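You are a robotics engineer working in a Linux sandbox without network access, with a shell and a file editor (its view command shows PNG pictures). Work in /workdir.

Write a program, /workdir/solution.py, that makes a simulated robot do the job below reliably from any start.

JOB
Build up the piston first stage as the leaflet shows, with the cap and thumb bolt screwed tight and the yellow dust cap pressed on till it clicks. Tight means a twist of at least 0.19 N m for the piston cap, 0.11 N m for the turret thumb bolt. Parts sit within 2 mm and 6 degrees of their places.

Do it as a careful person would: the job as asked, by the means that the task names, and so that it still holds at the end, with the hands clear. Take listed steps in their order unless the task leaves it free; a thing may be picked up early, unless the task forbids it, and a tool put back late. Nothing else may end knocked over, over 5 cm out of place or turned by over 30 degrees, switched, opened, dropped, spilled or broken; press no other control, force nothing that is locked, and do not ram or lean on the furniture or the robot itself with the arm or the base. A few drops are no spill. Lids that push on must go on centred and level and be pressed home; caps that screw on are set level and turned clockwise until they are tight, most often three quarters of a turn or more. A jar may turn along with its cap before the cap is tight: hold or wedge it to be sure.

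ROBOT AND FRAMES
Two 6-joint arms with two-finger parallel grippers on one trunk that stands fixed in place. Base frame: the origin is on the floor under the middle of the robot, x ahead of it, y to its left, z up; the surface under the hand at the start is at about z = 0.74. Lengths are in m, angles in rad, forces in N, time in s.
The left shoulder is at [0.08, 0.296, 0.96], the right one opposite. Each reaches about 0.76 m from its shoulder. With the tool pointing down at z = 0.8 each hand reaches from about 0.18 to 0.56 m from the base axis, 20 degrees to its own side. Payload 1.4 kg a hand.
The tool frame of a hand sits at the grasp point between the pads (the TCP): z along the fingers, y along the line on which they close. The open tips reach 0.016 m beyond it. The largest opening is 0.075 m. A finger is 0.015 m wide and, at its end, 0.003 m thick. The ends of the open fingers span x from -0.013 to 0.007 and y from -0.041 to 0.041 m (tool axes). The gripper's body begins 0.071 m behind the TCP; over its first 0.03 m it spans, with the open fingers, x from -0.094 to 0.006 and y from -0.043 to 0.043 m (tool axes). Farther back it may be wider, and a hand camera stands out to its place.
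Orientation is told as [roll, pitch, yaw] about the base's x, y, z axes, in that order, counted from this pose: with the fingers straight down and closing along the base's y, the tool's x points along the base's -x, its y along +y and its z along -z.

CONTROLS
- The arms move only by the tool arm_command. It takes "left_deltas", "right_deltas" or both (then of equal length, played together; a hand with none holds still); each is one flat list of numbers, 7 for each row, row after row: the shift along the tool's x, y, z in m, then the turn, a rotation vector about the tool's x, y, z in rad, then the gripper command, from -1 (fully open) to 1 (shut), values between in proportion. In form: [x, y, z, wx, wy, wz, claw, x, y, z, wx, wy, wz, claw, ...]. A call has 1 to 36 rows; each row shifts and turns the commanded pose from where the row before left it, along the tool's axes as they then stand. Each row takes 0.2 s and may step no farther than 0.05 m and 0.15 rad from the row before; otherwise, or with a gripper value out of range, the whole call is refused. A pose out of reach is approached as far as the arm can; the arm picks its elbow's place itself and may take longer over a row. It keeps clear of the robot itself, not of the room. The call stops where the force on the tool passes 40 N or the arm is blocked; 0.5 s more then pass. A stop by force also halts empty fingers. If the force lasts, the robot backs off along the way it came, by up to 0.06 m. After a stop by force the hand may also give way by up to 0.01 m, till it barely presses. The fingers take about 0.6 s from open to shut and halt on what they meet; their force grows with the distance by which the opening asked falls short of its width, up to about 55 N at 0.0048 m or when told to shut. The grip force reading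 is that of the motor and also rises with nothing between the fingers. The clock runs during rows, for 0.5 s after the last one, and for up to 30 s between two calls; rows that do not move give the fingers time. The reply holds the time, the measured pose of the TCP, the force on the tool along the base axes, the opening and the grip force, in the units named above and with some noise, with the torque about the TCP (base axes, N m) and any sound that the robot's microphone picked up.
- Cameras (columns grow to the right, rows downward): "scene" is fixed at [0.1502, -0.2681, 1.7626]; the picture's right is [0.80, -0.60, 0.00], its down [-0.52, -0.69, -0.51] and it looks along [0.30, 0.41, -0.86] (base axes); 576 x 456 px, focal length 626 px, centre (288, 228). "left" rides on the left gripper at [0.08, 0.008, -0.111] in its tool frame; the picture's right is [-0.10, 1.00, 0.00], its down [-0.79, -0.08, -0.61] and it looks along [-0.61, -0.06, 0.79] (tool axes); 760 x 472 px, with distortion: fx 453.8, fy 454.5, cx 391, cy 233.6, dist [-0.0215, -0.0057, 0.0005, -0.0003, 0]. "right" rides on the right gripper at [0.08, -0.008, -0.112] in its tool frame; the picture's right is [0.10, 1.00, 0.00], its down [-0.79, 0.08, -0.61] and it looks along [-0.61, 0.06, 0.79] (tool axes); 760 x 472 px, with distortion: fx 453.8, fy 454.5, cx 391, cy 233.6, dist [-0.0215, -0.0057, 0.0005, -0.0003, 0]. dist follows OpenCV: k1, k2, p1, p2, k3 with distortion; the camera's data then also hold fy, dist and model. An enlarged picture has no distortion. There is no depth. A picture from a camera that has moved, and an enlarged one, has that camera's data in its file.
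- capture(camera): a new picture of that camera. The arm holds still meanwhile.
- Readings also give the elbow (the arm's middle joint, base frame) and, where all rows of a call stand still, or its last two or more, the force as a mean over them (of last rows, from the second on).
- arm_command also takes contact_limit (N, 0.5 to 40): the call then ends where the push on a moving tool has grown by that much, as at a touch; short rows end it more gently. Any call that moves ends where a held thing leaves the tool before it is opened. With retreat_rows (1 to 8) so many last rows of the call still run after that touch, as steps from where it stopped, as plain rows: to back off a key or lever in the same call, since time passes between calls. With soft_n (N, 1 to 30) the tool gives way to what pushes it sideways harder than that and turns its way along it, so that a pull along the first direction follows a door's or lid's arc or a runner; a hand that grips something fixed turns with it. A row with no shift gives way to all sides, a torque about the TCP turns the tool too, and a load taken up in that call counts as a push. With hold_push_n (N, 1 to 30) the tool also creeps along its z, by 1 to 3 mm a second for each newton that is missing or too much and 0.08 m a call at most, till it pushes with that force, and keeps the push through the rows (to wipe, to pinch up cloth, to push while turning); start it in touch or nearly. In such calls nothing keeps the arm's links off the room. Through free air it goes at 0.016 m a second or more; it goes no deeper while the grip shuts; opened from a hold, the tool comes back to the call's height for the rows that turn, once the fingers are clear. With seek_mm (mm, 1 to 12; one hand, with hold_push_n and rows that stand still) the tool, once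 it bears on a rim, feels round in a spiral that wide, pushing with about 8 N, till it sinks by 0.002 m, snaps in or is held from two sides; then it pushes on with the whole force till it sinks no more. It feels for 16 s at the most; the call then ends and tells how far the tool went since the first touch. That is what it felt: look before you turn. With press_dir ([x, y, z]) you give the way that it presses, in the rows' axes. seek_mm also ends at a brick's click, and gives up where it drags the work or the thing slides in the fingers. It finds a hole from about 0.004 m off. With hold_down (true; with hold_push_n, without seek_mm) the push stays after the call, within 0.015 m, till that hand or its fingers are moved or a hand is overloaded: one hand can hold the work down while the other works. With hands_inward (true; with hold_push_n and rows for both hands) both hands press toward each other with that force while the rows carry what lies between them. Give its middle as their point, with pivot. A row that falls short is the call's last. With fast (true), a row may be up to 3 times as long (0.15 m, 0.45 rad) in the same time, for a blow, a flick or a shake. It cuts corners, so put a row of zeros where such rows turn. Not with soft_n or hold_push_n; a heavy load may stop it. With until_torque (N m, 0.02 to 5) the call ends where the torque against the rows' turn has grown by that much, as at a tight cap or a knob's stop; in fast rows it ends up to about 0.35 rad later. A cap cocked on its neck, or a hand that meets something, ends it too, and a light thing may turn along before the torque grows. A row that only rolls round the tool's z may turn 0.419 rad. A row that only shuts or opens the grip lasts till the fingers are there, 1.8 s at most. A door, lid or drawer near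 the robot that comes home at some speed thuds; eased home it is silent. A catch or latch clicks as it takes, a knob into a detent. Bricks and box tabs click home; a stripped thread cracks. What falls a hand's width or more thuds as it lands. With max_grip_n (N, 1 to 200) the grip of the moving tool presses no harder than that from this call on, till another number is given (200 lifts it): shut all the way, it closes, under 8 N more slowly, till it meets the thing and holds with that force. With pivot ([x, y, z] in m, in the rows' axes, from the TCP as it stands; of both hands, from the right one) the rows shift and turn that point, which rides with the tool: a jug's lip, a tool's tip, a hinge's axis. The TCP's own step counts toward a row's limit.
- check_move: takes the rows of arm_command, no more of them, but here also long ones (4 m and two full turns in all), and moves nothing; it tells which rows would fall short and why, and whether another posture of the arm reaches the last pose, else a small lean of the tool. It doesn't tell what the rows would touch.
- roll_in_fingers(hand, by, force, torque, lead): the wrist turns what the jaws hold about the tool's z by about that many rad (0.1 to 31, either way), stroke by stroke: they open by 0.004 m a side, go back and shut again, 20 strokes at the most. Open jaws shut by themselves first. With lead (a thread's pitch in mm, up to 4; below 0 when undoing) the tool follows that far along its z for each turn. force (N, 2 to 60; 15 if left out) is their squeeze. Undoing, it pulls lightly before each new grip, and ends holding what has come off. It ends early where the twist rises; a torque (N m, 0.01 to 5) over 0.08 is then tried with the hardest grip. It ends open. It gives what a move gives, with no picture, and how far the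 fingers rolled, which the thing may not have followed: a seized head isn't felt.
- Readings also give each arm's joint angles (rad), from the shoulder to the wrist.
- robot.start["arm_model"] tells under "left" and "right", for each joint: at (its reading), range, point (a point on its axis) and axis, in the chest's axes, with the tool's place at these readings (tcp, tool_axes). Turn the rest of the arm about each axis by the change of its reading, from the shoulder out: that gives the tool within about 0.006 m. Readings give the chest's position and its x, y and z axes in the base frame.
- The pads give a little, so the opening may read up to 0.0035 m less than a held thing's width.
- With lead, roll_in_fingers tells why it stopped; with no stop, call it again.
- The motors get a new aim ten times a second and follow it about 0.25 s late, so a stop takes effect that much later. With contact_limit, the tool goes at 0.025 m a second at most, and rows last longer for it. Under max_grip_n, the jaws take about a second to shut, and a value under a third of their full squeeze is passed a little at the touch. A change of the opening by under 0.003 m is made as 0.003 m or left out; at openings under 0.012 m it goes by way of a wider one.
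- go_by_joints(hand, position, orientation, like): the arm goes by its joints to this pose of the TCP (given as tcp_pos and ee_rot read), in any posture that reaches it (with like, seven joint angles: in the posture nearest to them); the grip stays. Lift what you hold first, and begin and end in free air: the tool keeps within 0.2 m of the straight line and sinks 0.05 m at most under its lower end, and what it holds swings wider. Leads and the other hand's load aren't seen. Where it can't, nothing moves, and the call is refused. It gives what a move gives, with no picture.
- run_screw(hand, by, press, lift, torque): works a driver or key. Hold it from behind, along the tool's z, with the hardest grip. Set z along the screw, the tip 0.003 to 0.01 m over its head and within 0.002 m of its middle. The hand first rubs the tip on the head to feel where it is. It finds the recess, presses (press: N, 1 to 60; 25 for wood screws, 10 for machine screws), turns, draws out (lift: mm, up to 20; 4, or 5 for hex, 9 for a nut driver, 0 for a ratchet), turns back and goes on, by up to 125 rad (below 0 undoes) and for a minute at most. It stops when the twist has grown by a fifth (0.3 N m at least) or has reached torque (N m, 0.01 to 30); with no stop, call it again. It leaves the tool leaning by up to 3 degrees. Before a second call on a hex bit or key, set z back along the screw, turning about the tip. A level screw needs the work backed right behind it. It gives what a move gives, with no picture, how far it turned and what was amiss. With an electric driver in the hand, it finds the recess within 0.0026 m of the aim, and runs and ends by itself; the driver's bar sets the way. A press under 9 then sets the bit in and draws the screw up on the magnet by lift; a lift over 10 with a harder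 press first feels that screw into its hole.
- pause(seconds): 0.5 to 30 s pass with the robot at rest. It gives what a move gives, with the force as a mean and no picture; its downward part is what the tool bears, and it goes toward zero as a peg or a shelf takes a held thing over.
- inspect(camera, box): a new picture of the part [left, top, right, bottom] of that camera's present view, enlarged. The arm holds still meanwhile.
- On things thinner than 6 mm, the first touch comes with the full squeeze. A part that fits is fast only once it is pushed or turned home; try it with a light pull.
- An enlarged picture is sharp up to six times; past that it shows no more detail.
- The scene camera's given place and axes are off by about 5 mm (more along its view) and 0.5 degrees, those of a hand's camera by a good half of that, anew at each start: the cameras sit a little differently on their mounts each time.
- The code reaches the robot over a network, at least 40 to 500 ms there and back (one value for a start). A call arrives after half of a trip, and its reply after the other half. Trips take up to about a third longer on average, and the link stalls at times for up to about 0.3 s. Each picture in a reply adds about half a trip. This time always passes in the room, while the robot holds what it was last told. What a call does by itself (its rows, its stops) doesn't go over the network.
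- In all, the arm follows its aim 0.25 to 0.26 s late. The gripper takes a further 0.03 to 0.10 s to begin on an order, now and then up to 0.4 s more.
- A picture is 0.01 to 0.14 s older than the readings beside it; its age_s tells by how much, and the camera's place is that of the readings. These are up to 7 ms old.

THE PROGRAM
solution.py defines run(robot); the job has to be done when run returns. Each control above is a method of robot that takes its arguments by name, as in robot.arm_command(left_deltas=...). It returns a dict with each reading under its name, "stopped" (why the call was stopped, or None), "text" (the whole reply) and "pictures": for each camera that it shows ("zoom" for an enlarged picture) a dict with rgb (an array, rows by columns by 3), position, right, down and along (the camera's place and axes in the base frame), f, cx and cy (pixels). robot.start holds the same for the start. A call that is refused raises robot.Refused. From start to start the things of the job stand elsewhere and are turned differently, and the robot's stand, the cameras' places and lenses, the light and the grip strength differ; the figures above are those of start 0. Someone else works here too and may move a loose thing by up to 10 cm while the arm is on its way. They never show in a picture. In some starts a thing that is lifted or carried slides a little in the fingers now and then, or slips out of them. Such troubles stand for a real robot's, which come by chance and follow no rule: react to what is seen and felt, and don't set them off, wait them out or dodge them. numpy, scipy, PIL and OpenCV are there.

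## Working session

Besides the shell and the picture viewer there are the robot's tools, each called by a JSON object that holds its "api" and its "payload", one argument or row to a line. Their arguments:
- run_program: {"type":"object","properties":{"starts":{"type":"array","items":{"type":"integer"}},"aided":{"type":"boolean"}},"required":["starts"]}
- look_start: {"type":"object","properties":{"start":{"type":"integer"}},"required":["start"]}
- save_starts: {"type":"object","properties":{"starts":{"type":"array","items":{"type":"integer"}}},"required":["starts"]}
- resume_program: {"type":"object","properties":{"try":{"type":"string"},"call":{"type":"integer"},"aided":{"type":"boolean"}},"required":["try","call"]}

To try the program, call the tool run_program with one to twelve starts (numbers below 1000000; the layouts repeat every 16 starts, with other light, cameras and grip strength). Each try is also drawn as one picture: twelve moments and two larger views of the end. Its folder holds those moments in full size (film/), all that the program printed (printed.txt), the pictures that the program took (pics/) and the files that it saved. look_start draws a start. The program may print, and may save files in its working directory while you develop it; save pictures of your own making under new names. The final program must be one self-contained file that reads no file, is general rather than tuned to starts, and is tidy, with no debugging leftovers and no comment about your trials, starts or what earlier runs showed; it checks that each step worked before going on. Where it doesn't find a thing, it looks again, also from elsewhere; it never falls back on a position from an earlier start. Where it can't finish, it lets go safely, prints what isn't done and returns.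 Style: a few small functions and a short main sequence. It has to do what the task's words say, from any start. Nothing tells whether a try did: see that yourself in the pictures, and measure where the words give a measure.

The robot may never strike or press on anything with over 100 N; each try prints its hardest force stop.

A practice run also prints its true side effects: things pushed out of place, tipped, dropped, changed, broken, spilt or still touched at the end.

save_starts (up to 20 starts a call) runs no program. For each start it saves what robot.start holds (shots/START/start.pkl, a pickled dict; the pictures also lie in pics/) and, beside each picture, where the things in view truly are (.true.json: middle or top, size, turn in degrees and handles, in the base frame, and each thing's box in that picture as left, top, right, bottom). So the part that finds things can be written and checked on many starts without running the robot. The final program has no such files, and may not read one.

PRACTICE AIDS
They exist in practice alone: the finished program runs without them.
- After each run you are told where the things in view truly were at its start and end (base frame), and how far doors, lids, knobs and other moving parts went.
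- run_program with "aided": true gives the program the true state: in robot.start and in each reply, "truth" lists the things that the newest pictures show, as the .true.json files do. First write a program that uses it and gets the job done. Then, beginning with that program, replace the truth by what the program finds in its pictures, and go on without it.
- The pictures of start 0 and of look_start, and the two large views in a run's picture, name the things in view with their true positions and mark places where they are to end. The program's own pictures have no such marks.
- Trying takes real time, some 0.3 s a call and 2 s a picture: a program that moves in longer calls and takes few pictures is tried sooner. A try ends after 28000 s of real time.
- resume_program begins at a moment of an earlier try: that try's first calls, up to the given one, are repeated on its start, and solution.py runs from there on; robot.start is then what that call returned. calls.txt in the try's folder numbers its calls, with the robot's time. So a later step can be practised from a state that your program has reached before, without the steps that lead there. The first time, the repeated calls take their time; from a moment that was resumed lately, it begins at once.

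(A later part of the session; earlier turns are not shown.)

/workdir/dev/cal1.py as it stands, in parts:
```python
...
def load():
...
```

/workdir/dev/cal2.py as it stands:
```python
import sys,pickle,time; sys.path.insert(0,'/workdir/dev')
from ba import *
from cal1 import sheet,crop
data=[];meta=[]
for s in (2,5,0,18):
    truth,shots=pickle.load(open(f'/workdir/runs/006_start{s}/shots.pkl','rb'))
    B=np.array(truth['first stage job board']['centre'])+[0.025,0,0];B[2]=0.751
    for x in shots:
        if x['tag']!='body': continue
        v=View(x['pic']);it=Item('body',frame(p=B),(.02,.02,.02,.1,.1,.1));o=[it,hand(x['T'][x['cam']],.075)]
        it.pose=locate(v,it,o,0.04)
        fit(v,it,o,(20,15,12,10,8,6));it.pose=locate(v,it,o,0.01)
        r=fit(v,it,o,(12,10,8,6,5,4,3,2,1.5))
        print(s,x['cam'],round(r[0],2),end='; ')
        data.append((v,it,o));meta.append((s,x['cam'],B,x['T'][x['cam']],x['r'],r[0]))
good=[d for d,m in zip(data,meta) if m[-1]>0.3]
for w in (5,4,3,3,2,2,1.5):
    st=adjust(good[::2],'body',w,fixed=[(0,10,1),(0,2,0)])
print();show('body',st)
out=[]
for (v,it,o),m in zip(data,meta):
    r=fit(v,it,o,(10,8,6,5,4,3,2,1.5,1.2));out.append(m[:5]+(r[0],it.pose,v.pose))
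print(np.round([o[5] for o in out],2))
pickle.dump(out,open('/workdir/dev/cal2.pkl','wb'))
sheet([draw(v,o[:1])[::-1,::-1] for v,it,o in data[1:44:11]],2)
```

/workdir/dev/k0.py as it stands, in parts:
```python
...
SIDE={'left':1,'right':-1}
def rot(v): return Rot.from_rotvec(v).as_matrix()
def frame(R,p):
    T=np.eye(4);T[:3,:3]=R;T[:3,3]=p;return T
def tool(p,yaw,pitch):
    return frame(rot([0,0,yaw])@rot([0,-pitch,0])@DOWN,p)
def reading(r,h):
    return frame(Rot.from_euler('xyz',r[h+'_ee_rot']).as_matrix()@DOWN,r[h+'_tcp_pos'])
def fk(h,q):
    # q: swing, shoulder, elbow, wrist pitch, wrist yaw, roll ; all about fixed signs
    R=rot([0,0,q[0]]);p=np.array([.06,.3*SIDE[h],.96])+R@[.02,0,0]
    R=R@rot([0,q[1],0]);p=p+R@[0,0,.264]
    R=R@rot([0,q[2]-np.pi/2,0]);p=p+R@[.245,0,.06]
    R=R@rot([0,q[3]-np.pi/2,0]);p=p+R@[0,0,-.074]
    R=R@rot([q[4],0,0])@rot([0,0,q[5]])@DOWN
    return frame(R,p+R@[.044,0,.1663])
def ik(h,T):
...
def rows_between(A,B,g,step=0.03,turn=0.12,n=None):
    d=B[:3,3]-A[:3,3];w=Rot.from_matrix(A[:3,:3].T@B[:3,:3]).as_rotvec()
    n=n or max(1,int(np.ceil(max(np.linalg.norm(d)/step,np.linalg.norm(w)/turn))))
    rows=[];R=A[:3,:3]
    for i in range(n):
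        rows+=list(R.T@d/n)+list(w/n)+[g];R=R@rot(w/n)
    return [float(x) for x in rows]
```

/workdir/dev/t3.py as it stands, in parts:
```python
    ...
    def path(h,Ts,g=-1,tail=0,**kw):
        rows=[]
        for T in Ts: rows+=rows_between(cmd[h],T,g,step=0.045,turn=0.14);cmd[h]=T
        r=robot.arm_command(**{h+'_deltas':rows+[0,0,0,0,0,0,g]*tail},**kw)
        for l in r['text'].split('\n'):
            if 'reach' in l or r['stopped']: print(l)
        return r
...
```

View /workdir/m.png

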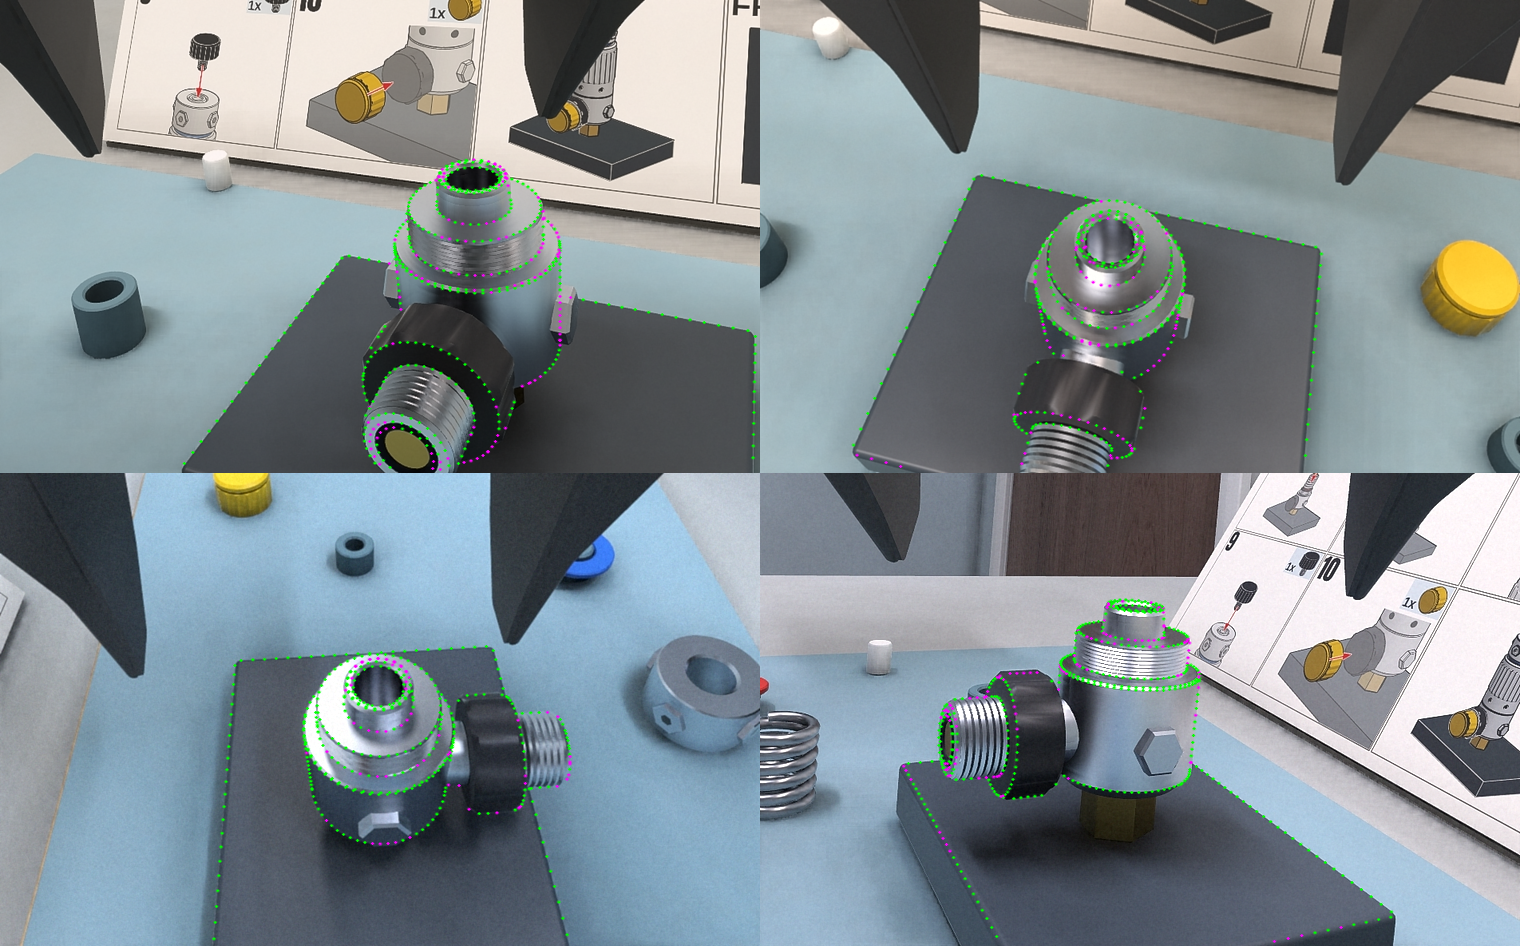

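```bash
cd /workdir; cat > dev/kerr.py <<'EOF'
import sys,pickle; sys.path.insert(0,'/workdir/dev')
from k0 import *
from scipy.optimize import least_squares
inv=np.linalg.inv
np.set_printoptions(precision=1,suppress=True,linewidth=200)
D=pickle.load(open('/workdir/dev/cal2.pkl','rb'))
def diff(A,B): 
    E=inv(A)@B;return np.r_[E[:3,3],Rot.from_matrix(E[:3,:3]).as_rotvec()]
def nud(T,x): return T@frame(rot(x[3:]),x[:3])
def pts(h,q):
    out=[];R=rot([0,0,q[0]]);p=np.array([.06,.3*SIDE[h],.96])+R@[.02,0,0];out.append((p,R[:,2]));out.append((p,R[:,1]))
    R=R@rot([0,q[1],0]);p=p+R@[0,0,.264];out.append((p,R[:,1]))
    R=R@rot([0,q[2]-np.pi/2,0]);p=p+R@[.245,0,.06];out.append((p,R[:,1]))
    R=R@rot([0,q[3]-np.pi/2,0]);p=p+R@[0,0,-.074];out.append((p,R[:,0]))
    R=R@rot([q[4],0,0]);out.append((p,R[:,2]));return out
def grav(h,q):
    J=pts(h,q);T=fk(h,q);ms=[(1.3,(J[1][0]+J[2][0])/2,1),(1.0,(J[2][0]+J[3][0])/2,2),(.45,(J[3][0]+J[4][0])/2,3),(.4,J[4][0],4),(.7,T[:3,3]+T[:3,:3]@[-.04,0,-.1],5)]
    return np.array([sum(np.cross(c-p,[0,0,-9.81*m])@a for m,c,k in ms if k>=j) for j,(p,a) in enumerate(J)])
for s in (2,18,5,0):
  for h in SIDE:
    X=[d for d in D if d[0]==s and d[1]==h]
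    qs=[ik(h,d[3]) for d in X];mount=inv(X[0][3])@X[0][7]
    true=[frame(np.eye(3),d[2])@inv(d[6])@d[7] for d in X]
    body=[inv(t)@frame(np.eye(3),d[2]+[0,0,.06]) for t,d in zip(true,X)]
    G=[grav(h,q) for q in qs]
    def res(x,mode,raw=False):
        r=[]
        for q,t,b,g,d in zip(qs,true,body,G,X):
            dq=x[:6]+(x[12:18]*g if mode else 0)+(x[18:24]*np.tanh(g/.03) if mode>1 else 0)
            C=nud(fk(h,q+dq)@mount,x[6:12])
            E=diff(frame(np.eye(3),d[2]+[0,0,.06]),C@b);r.append(E)
        r=np.array(r)
        if raw: return r
        return np.r_[(r/[.001,.001,.001,.005,.005,.005]).ravel(),x[:6]/.05,x[6:9]/.003,x[9:12]/.006,x[12:18]/.02,x[18:]/.01]
    print(s,h,'raw rms',np.sqrt((res(np.zeros(24),0,True)**2).mean(0))*1000)
    for mode in (0,1,2):
        o=least_squares(res,np.zeros(24),args=(mode,));r=res(o.x,mode,True)
        print('  ',mode,'rms',np.sqrt((r**2).mean(0))*1000,'dq',o.x[:6]*1000,'mount',o.x[6:12]*1000,*(('sag',o.x[13:17]*1000) if mode else ()),*(('play',o.x[19:24]*1000) if mode>1 else ()))
EOF
python3 dev/kerr.py
```

```text
2 left raw rms [ 8.2 23.8 16.5 47.8 97.1 57.8]
   0 rms [2.  1.8 2.8 8.4 8.3 7.6] dq [ 33.   34.7 -30.1  91.1  -2.7  38.5] mount [  1.1   1.9   3.9   4.7 -12.4 -10.9]
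   1 rms [ 1.6  1.5  0.8 11.6  5.9  8.1] dq [ 32.8  76.  -64.1  92.7  -2.9  38.5] mount [  1.2   2.2   3.2   6.3 -12.  -10.6] sag [ -3.7   5.5  -3.5 -23.8]
   2 rms [ 1.3  1.7  0.8 11.7  4.5  7.1] dq [ 32.9  69.5 -64.7  92.9  -2.2  38.4] mount [  1.1   1.8   4.4   0.2 -11.7 -10.4] sag [ -3.4   5.7   2.6 -39.7] play [ 2.8 -2.6  3.8  8.6 -0.4]
2 right raw rms [ 1.8 11.9  7.7 57.6  5.6 26.9]
   0 rms [1.1 1.4 1.8 3.9 2.7 3.8] dq [ 13.3  13.4 -10.6  19.7 -53.4  25.7] mount [-1.7 -0.4 -3.2  4.1  5.2  4.7]
   1 rms [0.8 1.2 0.6 4.6 3.2 3.5] dq [ 11.7  40.7 -20.3  20.4 -51.8  27.4] mount [-1.1  0.5 -4.6  3.7  3.8  3.2] sag [ -2.1   1.   -7.8 -23.4]
   2 rms [0.8 1.2 0.6 4.4 3.3 3.3] dq [ 11.7  39.5 -19.7  15.7 -51.9  27.4] mount [-1.1  0.6 -4.7  4.2  3.7  3.1] sag [ -2.2   1.   -8.3 -21.2] play [ 1.6 -0.8  4.4 -1.   0.1]
18 left raw rms [ 7.1 24.4 15.6 44.8 94.9 54.4]
   0 rms [2.1 1.7 2.8 8.5 8.2 7.8] dq [ 33.   34.1 -29.1  90.1  -2.9  34.6] mount [  3.1   1.6   4.   -0.3 -13.2 -12.7]
   1 rms [ 1.6  1.5  0.8 11.7  5.8  8.4] dq [ 32.7  76.2 -63.5  91.2  -2.9  34.7] mount [  3.1   2.1   3.1   1.9 -12.9 -12.5] sag [ -3.8   5.7  -5.  -27.7]
   2 rms [ 1.3  1.6  0.9 11.7  4.4  7.3] dq [ 32.8  69.6 -64.   91.5  -2.2  34.6] mount [  3.1   1.7   4.3  -4.5 -12.6 -12.3] sag [ -3.4   5.9   1.3 -44.3] play [ 2.8 -2.6  3.8  9.  -0.1]
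18 right raw rms [ 2.2  8.3  9.8 59.2  7.  28.6]
   0 rms [1.1 1.3 1.8 3.3 2.9 3.7] dq [ 14.   14.4 -10.2  18.4 -54.   26.7] mount [ 0.1 -0.8  1.5  4.2  4.7  3.1]
   1 rms [0.8 1.2 0.6 3.8 3.2 3.4] dq [ 12.3  43.4 -13.7  18.7 -52.2  28.5] mount [ 0.8  0.3 -0.   3.9  3.2  1.5] sag [ -2.3  -0.1  -9.4 -24.9]
   2 rms [0.8 1.2 0.6 3.7 3.3 3.3] dq [ 12.3  41.9 -13.1  14.  -52.3  28.4] mount [ 0.8  0.3 -0.1  4.3  3.1  1.4] sag [ -2.3  -0.1  -9.7 -23.3] play [ 1.7 -0.5  4.5 -0.7  0.1]
5 left raw rms [ 1.9  3.1  1.7 13.9 25.  17.4]
   0 rms [0.7 1.1 0.7 3.3 3.  6.6] dq [-10.2  -4.2  13.5 -19.9  18.4 -11.5] mount [-3.7 -0.9 -1.9 -4.3  1.2  3.5]
   1 rms [0.7 1.1 0.5 3.4 2.9 6.6] dq [-10.2 -10.3   2.8 -20.3  18.4 -11.5] mount [-3.8 -1.  -1.8 -4.   1.2  3.4] sag [ 0.6  2.2  1.8 -0.6]
   2 rms [0.5 0.7 0.5 3.5 2.8 6.1] dq [-10.4 -12.1   3.5 -20.   18.6 -11.1] mount [-3.7 -1.5 -1.2 -6.3  1.7  3.8] sag [  0.8   1.7   4.  -18.8] play [-0.5  0.1  2.9  5.9 -0.4]
5 right raw rms [ 3.6 13.7  8.2 22.3 15.2 19. ]
   0 rms [0.9 0.9 0.8 3.7 1.8 5. ] dq [-13.6   6.2   6.6  10.2   7.3  32.6] mount [-4.  -1.  -5.7  4.7  3.7  4.9]
   1 rms [0.8 0.9 0.4 4.3 2.  4.9] dq [-13.7  15.8  -3.5   9.6   7.4  32.8] mount [-3.9 -0.5 -6.1  4.   3.4  4.6] sag [-0.8  1.7 -0.8 -2.8]
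   2 rms [0.8 0.8 0.4 4.5 2.  5. ] dq [-13.7  14.6  -3.6   9.3   7.4  32.8] mount [-4.  -0.6 -6.   3.6  3.4  4.6] sag [-0.7  1.7 -0.2 -5.8] play [ 0.6 -0.1  0.4  0.8 -0.8]
0 left raw rms [ 2.2  4.6  5.5  9.3 43.9 27.6]
   0 rms [1.2 1.2 1.4 4.  8.2 8.5] dq [-13.6 -17.5  29.1 -42.2  13.2 -27.2] mount [-1.  -1.8 -2.8 -6.2  3.2  3.5]
   1 rms [0.9 1.1 0.4 3.9 9.3 8.1] dq [-13.  -33.3  39.9 -41.7  12.8 -28.1] mount [-1.2 -2.3 -3.2 -2.4  2.5  3.1] sag [  1.5  -1.9  -2.5 -13.9]
   2 rms [1.  1.1 0.4 3.9 9.3 8.1] dq [-13.  -32.3  38.3 -40.2  12.9 -28. ] mount [-1.2 -2.3 -3.1 -2.8  2.6  3.2] sag [  1.5  -1.8  -2.  -15.3] play [-1.3  1.5 -1.6  0.7 -1.6]
0 right raw rms [ 2.1  2.6  1.6 33.9 11.2 47.6]
   0 rms [0.8 0.9 0.6 2.6 1.6 4.8] dq [ -4.  -16.5  28.3 -21.1  -4.1 -52.7] mount [ 0.8 -3.6  1.1 -9.9 -0.9 -0.2]
   1 rms [0.8 0.9 0.2 1.9 2.  4.9] dq [ -4.2 -22.   36.6 -20.2  -3.9 -52.5] mount [ 0.9 -3.4  0.6 -7.5 -0.9 -0.2] sag [  0.6  -1.4  -5.  -12.4]
   2 rms [0.8 0.9 0.2 2.1 2.  4.7] dq [ -4.2 -22.3  35.8 -19.   -4.  -52.5] mount [ 0.9 -3.5  0.9 -8.4 -1.  -0.3] sag [  0.6  -1.4  -4.3 -18.7] play [-0.9  1.4 -0.8  1.5 -0.4]
```

```bash
cd /workdir; python3 - <<'EOF'
src=open('/workdir/dev/kerr.py').read()
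src=src.replace("dq=x[:6]+(x[12:18]*g if mode else 0)+(x[18:24]*np.tanh(g/.03) if mode>1 else 0)","u=q-[-.7*SIDE[h],.5,1.5,.7,0,0];dq=x[:6]+x[12:18]*u+(x[18:24]*u*u if mode==1 else 0)+(x[18:24]*g*[1,.1,.1,1,1,1] if mode==2 else 0)")
src=src.replace("x[12:18]/.02,x[18:]/.01","x[12:18]/.03,x[18:]/.02").replace("*(('sag',o.x[13:17]*1000) if mode else ()),*(('play',o.x[19:24]*1000) if mode>1 else ())","'gain',o.x[12:18]*1000,o.x[18:]*1000").replace("(2,18,5,0)","(2,5,0)").replace("'mount',o.x[6:12]*1000,","")
exec(src)
EOF
```

```text
2 left raw rms [ 8.2 23.8 16.5 47.8 97.1 57.8]
   0 rms [1.6 1.3 0.7 9.8 6.1 8.3] dq [ 33.1  46.7 -49.2  98.9  -3.2  37.9] gain [-8.6  8.3 30.3 22.9  5.9  0.4] [0. 0. 0. 0. 0. 0.]
   1 rms [1.6 1.2 0.5 9.1 5.9 6.8] dq [ 33.3  47.1 -50.5 100.6  -1.7  32.2] gain [-9.3  8.  33.7 31.8  4.8 -0.4] [ -2.1  -1.1  12.8 -25.8 -14.8   6.9]
   2 rms [1.6 1.3 0.7 9.5 6.4 8. ] dq [ 33.   35.8 -53.7  92.2  -3.4  37.9] gain [-10.5   3.7  33.3  33.2  -4.1  -0.1] [ -0.   12.2   7.3  16.1 -17.6  -0. ]
2 right raw rms [ 1.8 11.9  7.7 57.6  5.6 26.9]
   0 rms [0.8 1.  0.5 3.4 2.1 3. ] dq [  8.7  27.6 -28.4  24.1 -51.1  27.1] gain [-21.4  -0.1  16.5  17.5   1.5  -0.5] [0. 0. 0. 0. 0. 0.]
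   1 rms [0.8 0.9 0.5 3.5 2.4 2.7] dq [  9.   27.2 -29.2  26.8 -50.5  27.6] gain [-19.4   2.   18.4  16.1   5.   -0.2] [ 0.8  0.1 -1.8 -4.3 -3.9 -1. ]
   2 rms [0.8 1.  0.5 3.4 2.1 3.1] dq [  8.8  22.7 -29.8  24.4 -51.   27.1] gain [-21.2  -2.9  17.1  18.3   0.5  -0.5] [-0.   5.4  1.4  1.4 -2.   0. ]
5 left raw rms [ 1.9  3.1  1.7 13.9 25.  17.4]
   0 rms [0.7 1.  0.4 3.6 2.7 6.1] dq [-11.7  -6.2  12.4 -15.1  18.5 -11.6] gain [ 9.1  6.5  1.2 -2.3  1.4  4.4] [0. 0. 0. 0. 0. 0.]
   1 rms [0.7 0.9 0.4 3.6 2.6 5.7] dq [-11.6  -6.3  12.2 -14.2  18.8 -13.1] gain [12.5  8.6  3.8 -4.5  1.5  4.5] [-8.3  1.6 -6.2  4.5 -2.8  1.7]
   2 rms [0.7 1.  0.4 3.5 2.7 6.1] dq [-11.7 -10.   11.3 -14.4  18.5 -11.7] gain [ 9.3  3.8  1.6 -3.  -2.6  4.5] [  0.    4.3   1.5  -1.1 -10.7  -0. ]
5 right raw rms [ 3.6 13.7  8.2 22.3 15.2 19. ]
   0 rms [0.7 0.9 0.3 3.5 1.9 4.4] dq [-13.1  13.9  -4.6  15.1   8.1  32.7] gain [-13.4   2.8   9.8   9.   -2.3  -0.3] [0. 0. 0. 0. 0. 0.]
   1 rms [0.7 0.7 0.4 3.8 1.9 3.2] dq [-13.3  13.6  -5.4  18.7   9.6  35.1] gain [-13.3   6.3  13.2   7.3  -4.1   1.7] [10.5  3.8 -4.6 -0.9 -9.7 -5.6]
   2 rms [0.7 0.9 0.3 3.5 1.9 4.4] dq [-13.1   7.6  -9.2  18.5   8.2  32.7] gain [-13.4  -1.1  10.7   6.5  -1.7  -0.2] [-0.   6.8  6.8 -4.   3.1 -0.1]
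0 left raw rms [ 2.2  4.6  5.5  9.3 43.9 27.6]
   0 rms [0.9 1.  0.5 5.1 7.5 4.9] dq [-13.5 -17.7  31.  -39.8  13.1 -29.1] gain [  1.   -4.9 -16.9 -13.   -1.2  10. ] [0. 0. 0. 0. 0. 0.]
   1 rms [0.8 1.  0.2 4.9 7.5 4.4] dq [-14.3 -18.5  32.4 -40.3  11.2 -31.3] gain [  5.5   0.1 -14.6 -12.    1.5  10.5] [ -0.4 -17.1  -4.3   6.    4.3   2.6]
   2 rms [0.9 0.9 0.5 4.6 7.2 5.1] dq [-14.5 -23.1  33.1 -29.5  13.2 -29.1] gain [  4.6  -6.7 -16.4 -25.1  -1.4  10.8] [  0.    4.3  -3.3 -20.4 -10.4  -0. ]
0 right raw rms [ 2.1  2.6  1.6 33.9 11.2 47.6]
   0 rms [0.7 0.8 0.2 2.1 2.  4.7] dq [ -5.   -9.9  23.  -24.4  -3.7 -52.5] gain [-18.9   2.5  -1.1   0.9  -1.2  -4. ] [0. 0. 0. 0. 0. 0.]
   1 rms [0.7 0.8 0.2 2.1 1.9 4.6] dq [ -5.   -9.8  23.9 -26.   -4.8 -52.2] gain [-19.2   0.4  -2.4   1.9  -1.5  -4. ] [ 0.9  0.3  0.4  2.3  7.2 -2.6]
   2 rms [0.7 0.8 0.2 2.1 1.9 4.7] dq [ -4.9  -5.2  25.3 -22.3  -3.8 -52.5] gain [-18.6   4.6  -2.3  -1.6  -1.9  -4.1] [ 0.  -5.  -2.8 -5.  -4.1 -0. ]
```

```bash
cd /workdir
cat > dev/t4.py <<'EOF'
def run(robot):
    h='left';cmd=[reading(robot.start,h)];log=[]
    def go(T,g=-1,tail=0,tag='',n=None,**kw):
        r=robot.arm_command(left_deltas=rows_between(cmd[0],T,g,n=n)+[0,0,0,0,0,0,g]*tail,**kw);cmd[0]=T
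        note(r,tag)
    def note(r,tag):
        M=reading(r,h);T=cmd[0]
        log.append((tag,ik(h,T),ik(h,M),T,M,r[h+'_wrist_force'],r[h+'_wrist_torque'],r[h+'_joint angles'],r['time_s']))
    T0=tool([0.40,0.05,0.93],-0.6,0.5)
    go(T0,tag='start')
    for k in range(8): go(T0,tag='zero')
    for k in range(3): note(robot.pause(seconds=1),'pause')
    for name,kw in [('z',{}),('zc',dict(contact_limit=15))]:
        for s in [-1]*12+[1]*12:
            T=cmd[0].copy();T[2,3]+=s*0.0015;go(T,tag=name,**kw)
    for s in [-1]*3+[1]*3:
        T=cmd[0].copy();T[2,3]+=s*0.015;go(T,tag='slow',n=8)
    for s in [-1]*8+[1]*8:
        T=cmd[0].copy();T[:3,3]+=s*0.0015*np.array([.825,-.565,0]);go(T,tag='rad')
    pickle.dump(log,open('log.pkl','wb'))
EOF
cat dev/k0.py dev/t4.py > solution.py
```

```text
(no output)
```

{"api": "run_program", "payload": {
  "starts": [2,5],
  "aided": true
}}

```text
start 2: the program ran to its end; ended at 76 s after 82 calls; force stops 0; side effects: none; picture: runs/007_start2/film.png
truly, at the start (base frame, m): valve seat middle [0.539, 0.128, 0.759], turned 127.0 degrees; spring shim middle [0.335, 0.16, 0.761], turned -90.0 degrees; main spring middle [0.31, -0.056, 0.765], turned -171.0 degrees; piston middle [0.356, 0.339, 0.762], turned 124.0 degrees; swivel washer middle [0.33, -0.155, 0.761], turned -90.0 degrees; port turret middle [0.368, -0.274, 0.762], turned 174.0 degrees; piston cap middle [0.4, 0.198, 0.772], turned 25.0 degrees; turret thumb bolt middle [0.426, -0.211, 0.763], turned -106.0 degrees; inlet dust cap middle [0.482, -0.15, 0.761], turned -59.0 degrees; first stage body middle [0.43, -0.03, 0.794], turned -90.0 degrees; first stage job board middle [0.405, -0.03, 0.755], turned -90.0 degrees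; first stage leaflet middle [0.673, 0.021, 0.873], turned -89.0 degrees
truly, at the end (base frame, m): valve seat middle [0.539, 0.128, 0.759], turned 127.0 degrees; spring shim middle [0.335, 0.16, 0.761], turned -90.0 degrees; main spring middle [0.31, -0.056, 0.765], turned -171.0 degrees; piston middle [0.356, 0.339, 0.762], turned 124.0 degrees; swivel washer middle [0.33, -0.155, 0.761], turned -90.0 degrees; port turret middle [0.368, -0.274, 0.762], turned 174.0 degrees; piston cap middle [0.4, 0.198, 0.772], turned 25.0 degrees; turret thumb bolt middle [0.426, -0.211, 0.763], turned -106.0 degrees; inlet dust cap middle [0.482, -0.15, 0.761], turned -59.0 degrees; first stage body middle [0.43, -0.03, 0.794], turned -90.0 degrees; first stage job board middle [0.405, -0.03, 0.755], turned -90.0 degrees; first stage leaflet middle [0.673, 0.021, 0.873], turned -89.0 degrees

start 5: the program ran to its end; ended at 75 s after 82 calls; force stops 0; side effects: none; picture: runs/007_start5/film.png
truly, at the start (base frame, m): valve seat middle [0.406, 0.307, 0.759], turned -8.0 degrees; spring shim middle [0.335, 0.26, 0.761], turned -90.0 degrees; main spring middle [0.344, 0.159, 0.765], turned 100.0 degrees; piston middle [0.268, 0.326, 0.773], turned 89.0 degrees; swivel washer middle [0.33, -0.055, 0.761], turned -90.0 degrees; port turret middle [0.305, 0.026, 0.762], turned 32.0 degrees; piston cap middle [0.265, 0.165, 0.772], turned 79.0 degrees; turret thumb bolt middle [0.294, -0.194, 0.763], turned 54.0 degrees; inlet dust cap middle [0.485, -0.118, 0.761], turned -43.0 degrees; first stage body middle [0.43, 0.07, 0.794], turned -90.0 degrees; first stage job board middle [0.405, 0.07, 0.755], turned -90.0 degrees; first stage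 leaflet middle [0.688, 0.145, 0.873], turned -91.0 degrees
truly, at the end (base frame, m): valve seat middle [0.406, 0.307, 0.759], turned -8.0 degrees; spring shim middle [0.335, 0.26, 0.761], turned -90.0 degrees; main spring middle [0.344, 0.159, 0.765], turned 100.0 degrees; piston middle [0.268, 0.326, 0.773], turned 89.0 degrees; swivel washer middle [0.33, -0.055, 0.761], turned -90.0 degrees; port turret middle [0.305, 0.026, 0.762], turned 32.0 degrees; piston cap middle [0.265, 0.165, 0.772], turned 79.0 degrees; turret thumb bolt middle [0.294, -0.194, 0.763], turned 54.0 degrees; inlet dust cap middle [0.485, -0.118, 0.761], turned -43.0 degrees; first stage body middle [0.43, 0.07, 0.794], turned -90.0 degrees; first stage job board middle [0.405, 0.07, 0.755], turned -90.0 degrees; first stage leaflet middle [0.688, 0.145, 0.873], turned -91.0 degrees
```

```bash
cd /workdir; python3 - <<'EOF'
import pickle,numpy as np,glob,cv2
np.set_printoptions(precision=1,suppress=True,linewidth=200)
im=np.full((9*130,1500,3),255,np.uint8)
for s,col in ((2,(0,0,220)),(5,(0,150,0))):
    L=pickle.load(open(f'/workdir/runs/007_start{s}/log.pkl','rb'))
    C=np.array([np.r_[l[1],l[3][:3,3]] for l in L]);M=np.array([np.r_[l[2],l[4][:3,3]] for l in L]);E=(M-C)*1000
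    for j in range(9):
        y0=j*130+65;k=2.5 if j<6 else 8
        cv2.line(im,(0,y0),(1500,y0),(200,200,200));cv2.putText(im,['q0','q1','q2','q3','q4','q5','x','y','z'][j]+(' err, tick 10 mrad' if j<6 else ' err, tick 3 mm'),(2,y0-50),0,.45,(0,0,0))
        for t in (-1,1): cv2.line(im,(0,y0+t*25),(1500,y0+t*25),(235,235,235))
        for i in range(len(L)):
            x=20+i*17;cv2.circle(im,(x,int(y0-k*E[i,j])),3,col,-1)
            if i: 
                cv2.line(im,(x-17,int(y0-k*E[i-1,j])),(x,int(y0-k*E[i,j])),col)
                cv2.line(im,(x,y0),(x,int(y0-np.clip(k*1000*(C[i,j]-C[i-1,j]),-50,50))),(255,120,0),2)
            if j==0 and (i==0 or L[i][0]!=L[i-1][0]): cv2.putText(im,L[i][0],(x,125),0,.45,(0,0,0))
cv2.imwrite('m.png',im)
EOF
```

```text
(no output)
```

View /workdir/m.png

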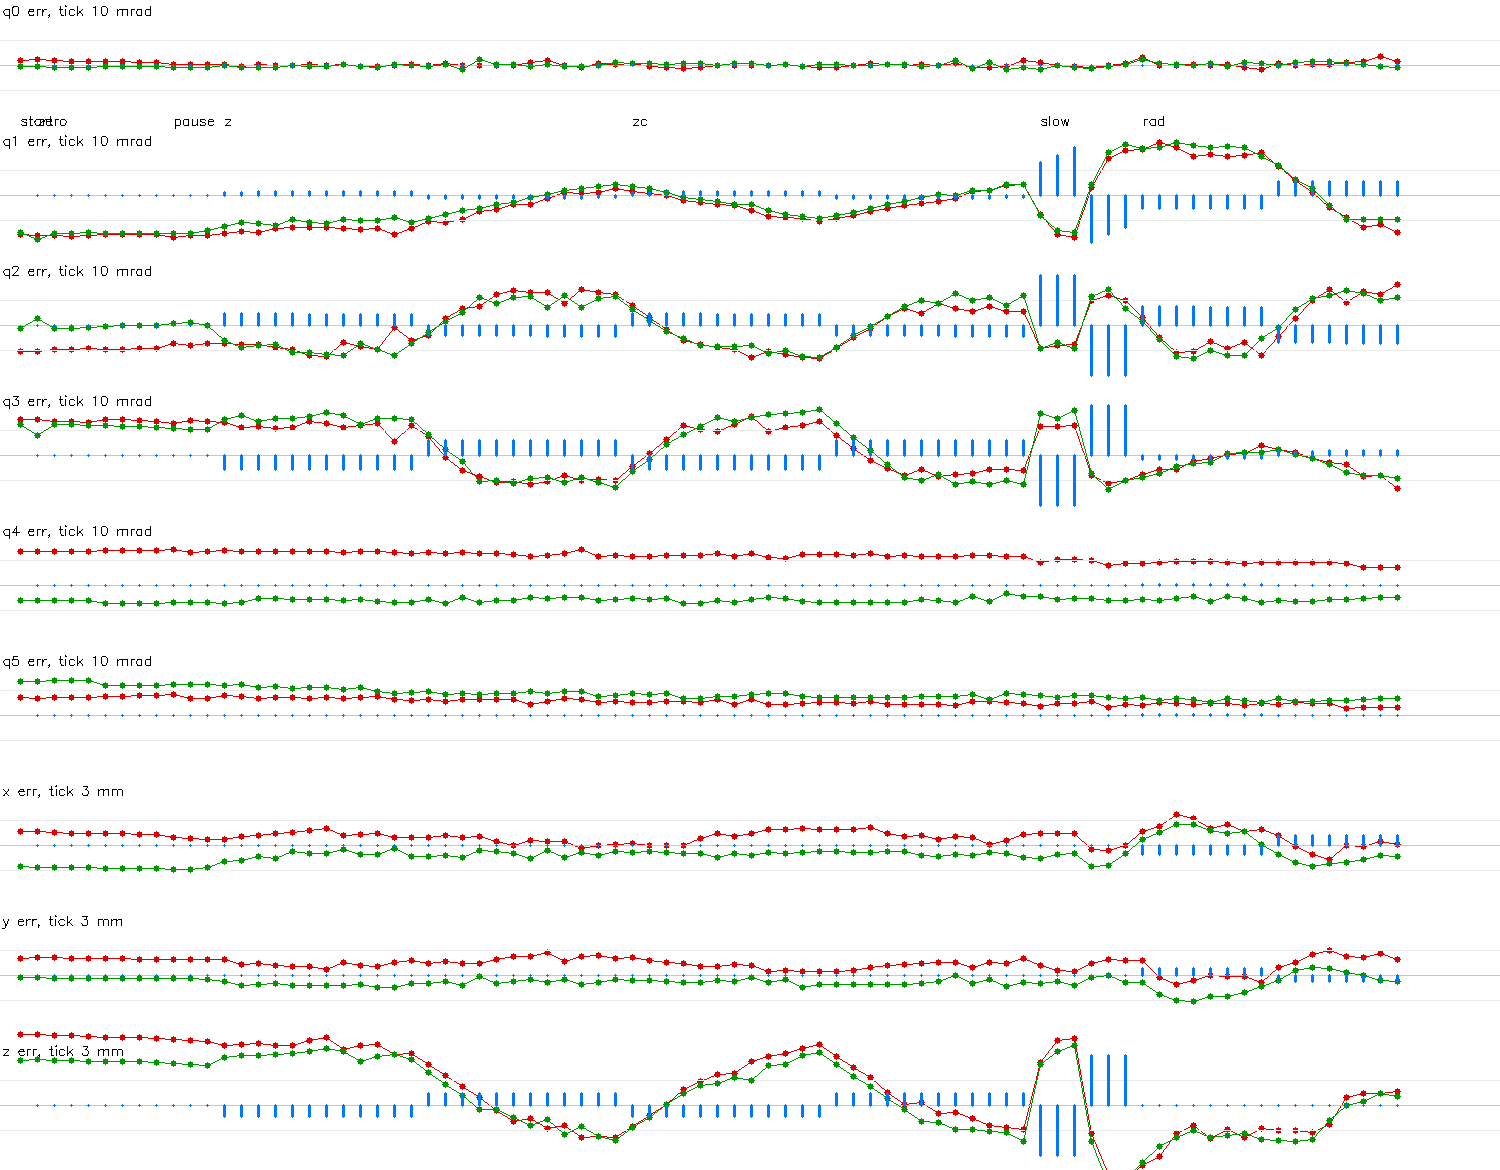

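```bash
cd /workdir; ls -la . dev runs; wc -l dev/*.py
```

```text
Start 10: left hand stayed 115 mm above command while next to the right hand (cause not shown; maybe self-collision avoidance + command reset).
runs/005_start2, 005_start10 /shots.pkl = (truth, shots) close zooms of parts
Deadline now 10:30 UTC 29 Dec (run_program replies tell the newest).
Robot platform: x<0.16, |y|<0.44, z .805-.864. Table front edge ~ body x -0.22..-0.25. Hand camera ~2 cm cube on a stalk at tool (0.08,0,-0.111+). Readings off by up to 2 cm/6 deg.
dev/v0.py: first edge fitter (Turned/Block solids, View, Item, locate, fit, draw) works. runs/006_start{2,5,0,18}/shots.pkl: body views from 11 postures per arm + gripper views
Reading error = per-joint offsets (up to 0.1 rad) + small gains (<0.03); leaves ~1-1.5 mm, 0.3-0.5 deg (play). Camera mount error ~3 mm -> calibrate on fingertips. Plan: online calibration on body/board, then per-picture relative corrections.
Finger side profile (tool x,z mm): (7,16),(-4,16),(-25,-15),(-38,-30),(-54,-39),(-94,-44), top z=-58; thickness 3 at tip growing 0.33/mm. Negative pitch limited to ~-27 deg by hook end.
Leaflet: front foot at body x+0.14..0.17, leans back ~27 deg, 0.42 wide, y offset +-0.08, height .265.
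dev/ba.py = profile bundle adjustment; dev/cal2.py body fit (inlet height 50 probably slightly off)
.:
total 10864
drwxr-xr-x  7 agent agent    4096 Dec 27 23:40 .
drwxr-xr-x 22 root  root     4096 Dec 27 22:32 ..
-rw-r--r--  1 agent agent 6250911 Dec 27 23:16 all_scene.png
drwxr-xr-x  2 agent agent    4096 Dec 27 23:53 dev
-rw-r--r--  1 agent agent     757 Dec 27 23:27 kin.py
-rw-r--r--  1 agent agent  108589 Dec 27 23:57 m.png
-rw-r--r--  1 agent agent 2403642 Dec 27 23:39 m10.png
-rw-r--r--  1 agent agent 2306861 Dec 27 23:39 m2.png
-rw-r--r--  1 agent agent     678 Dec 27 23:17 montage.py
drwxr-xr-x  2 agent agent    4096 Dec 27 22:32 pics
drwxr-xr-x 14 agent agent    4096 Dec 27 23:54 runs
drwxr-xr-x 18 agent agent    4096 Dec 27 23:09 shots
-rw-r--r--  1 agent agent    2647 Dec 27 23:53 solution.py
drwxr-xr-x  3 agent agent    4096 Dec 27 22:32 start0

dev:
total 204
drwxr-xr-x 2 agent agent   4096 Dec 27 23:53 .
drwxr-xr-x 7 agent agent   4096 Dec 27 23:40 ..
-rw-r--r-- 1 agent agent   2736 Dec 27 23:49 ba.py
-rw-r--r-- 1 agent agent   1792 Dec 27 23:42 cal1.py
-rw-r--r-- 1 agent agent 145051 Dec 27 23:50 cal2.pkl
-rw-r--r-- 1 agent agent   1190 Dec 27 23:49 cal2.py
-rw-r--r-- 1 agent agent   1676 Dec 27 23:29 k0.py
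-rw-r--r-- 1 agent agent   2210 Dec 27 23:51 kerr.py
-rw-r--r-- 1 agent agent   1590 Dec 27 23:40 meas.py
-rw-r--r-- 1 agent agent    798 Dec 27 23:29 t1.py
-rw-r--r-- 1 agent agent   2618 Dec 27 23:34 t2.py
-rw-r--r-- 1 agent agent   2549 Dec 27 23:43 t3.py
-rw-r--r-- 1 agent agent    971 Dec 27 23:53 t4.py
-rw-r--r-- 1 agent agent  11256 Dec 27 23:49 v0.py

runs:
total 56
drwxr-xr-x 14 agent agent 4096 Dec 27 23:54 .
drwxr-xr-x  7 agent agent 4096 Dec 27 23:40 ..
drwxr-xr-x  4 agent agent 4096 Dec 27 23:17 002_start2
drwxr-xr-x  4 agent agent 4096 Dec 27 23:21 003_start2
drwxr-xr-x  4 agent agent 4096 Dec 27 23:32 004_start2
drwxr-xr-x  4 agent agent 4096 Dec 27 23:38 005_start10
drwxr-xr-x  4 agent agent 4096 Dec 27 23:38 005_start2
drwxr-xr-x  4 agent agent 4096 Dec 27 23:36 005_start3
drwxr-xr-x  4 agent agent 4096 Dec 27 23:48 006_start0
drwxr-xr-x  4 agent agent 4096 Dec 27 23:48 006_start18
drwxr-xr-x  4 agent agent 4096 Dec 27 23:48 006_start2
drwxr-xr-x  4 agent agent 4096 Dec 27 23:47 006_start5
drwxr-xr-x  4 agent agent 4096 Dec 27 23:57 007_start2
drwxr-xr-x  4 agent agent 4096 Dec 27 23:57 007_start5
   48 dev/ba.py
   34 dev/cal1.py
   25 dev/cal2.py
   37 dev/k0.py
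   38 dev/kerr.py
   20 dev/meas.py
   17 dev/t1.py
   49 dev/t2.py
   47 dev/t3.py
   20 dev/t4.py
  176 dev/v0.py
  511 total
```

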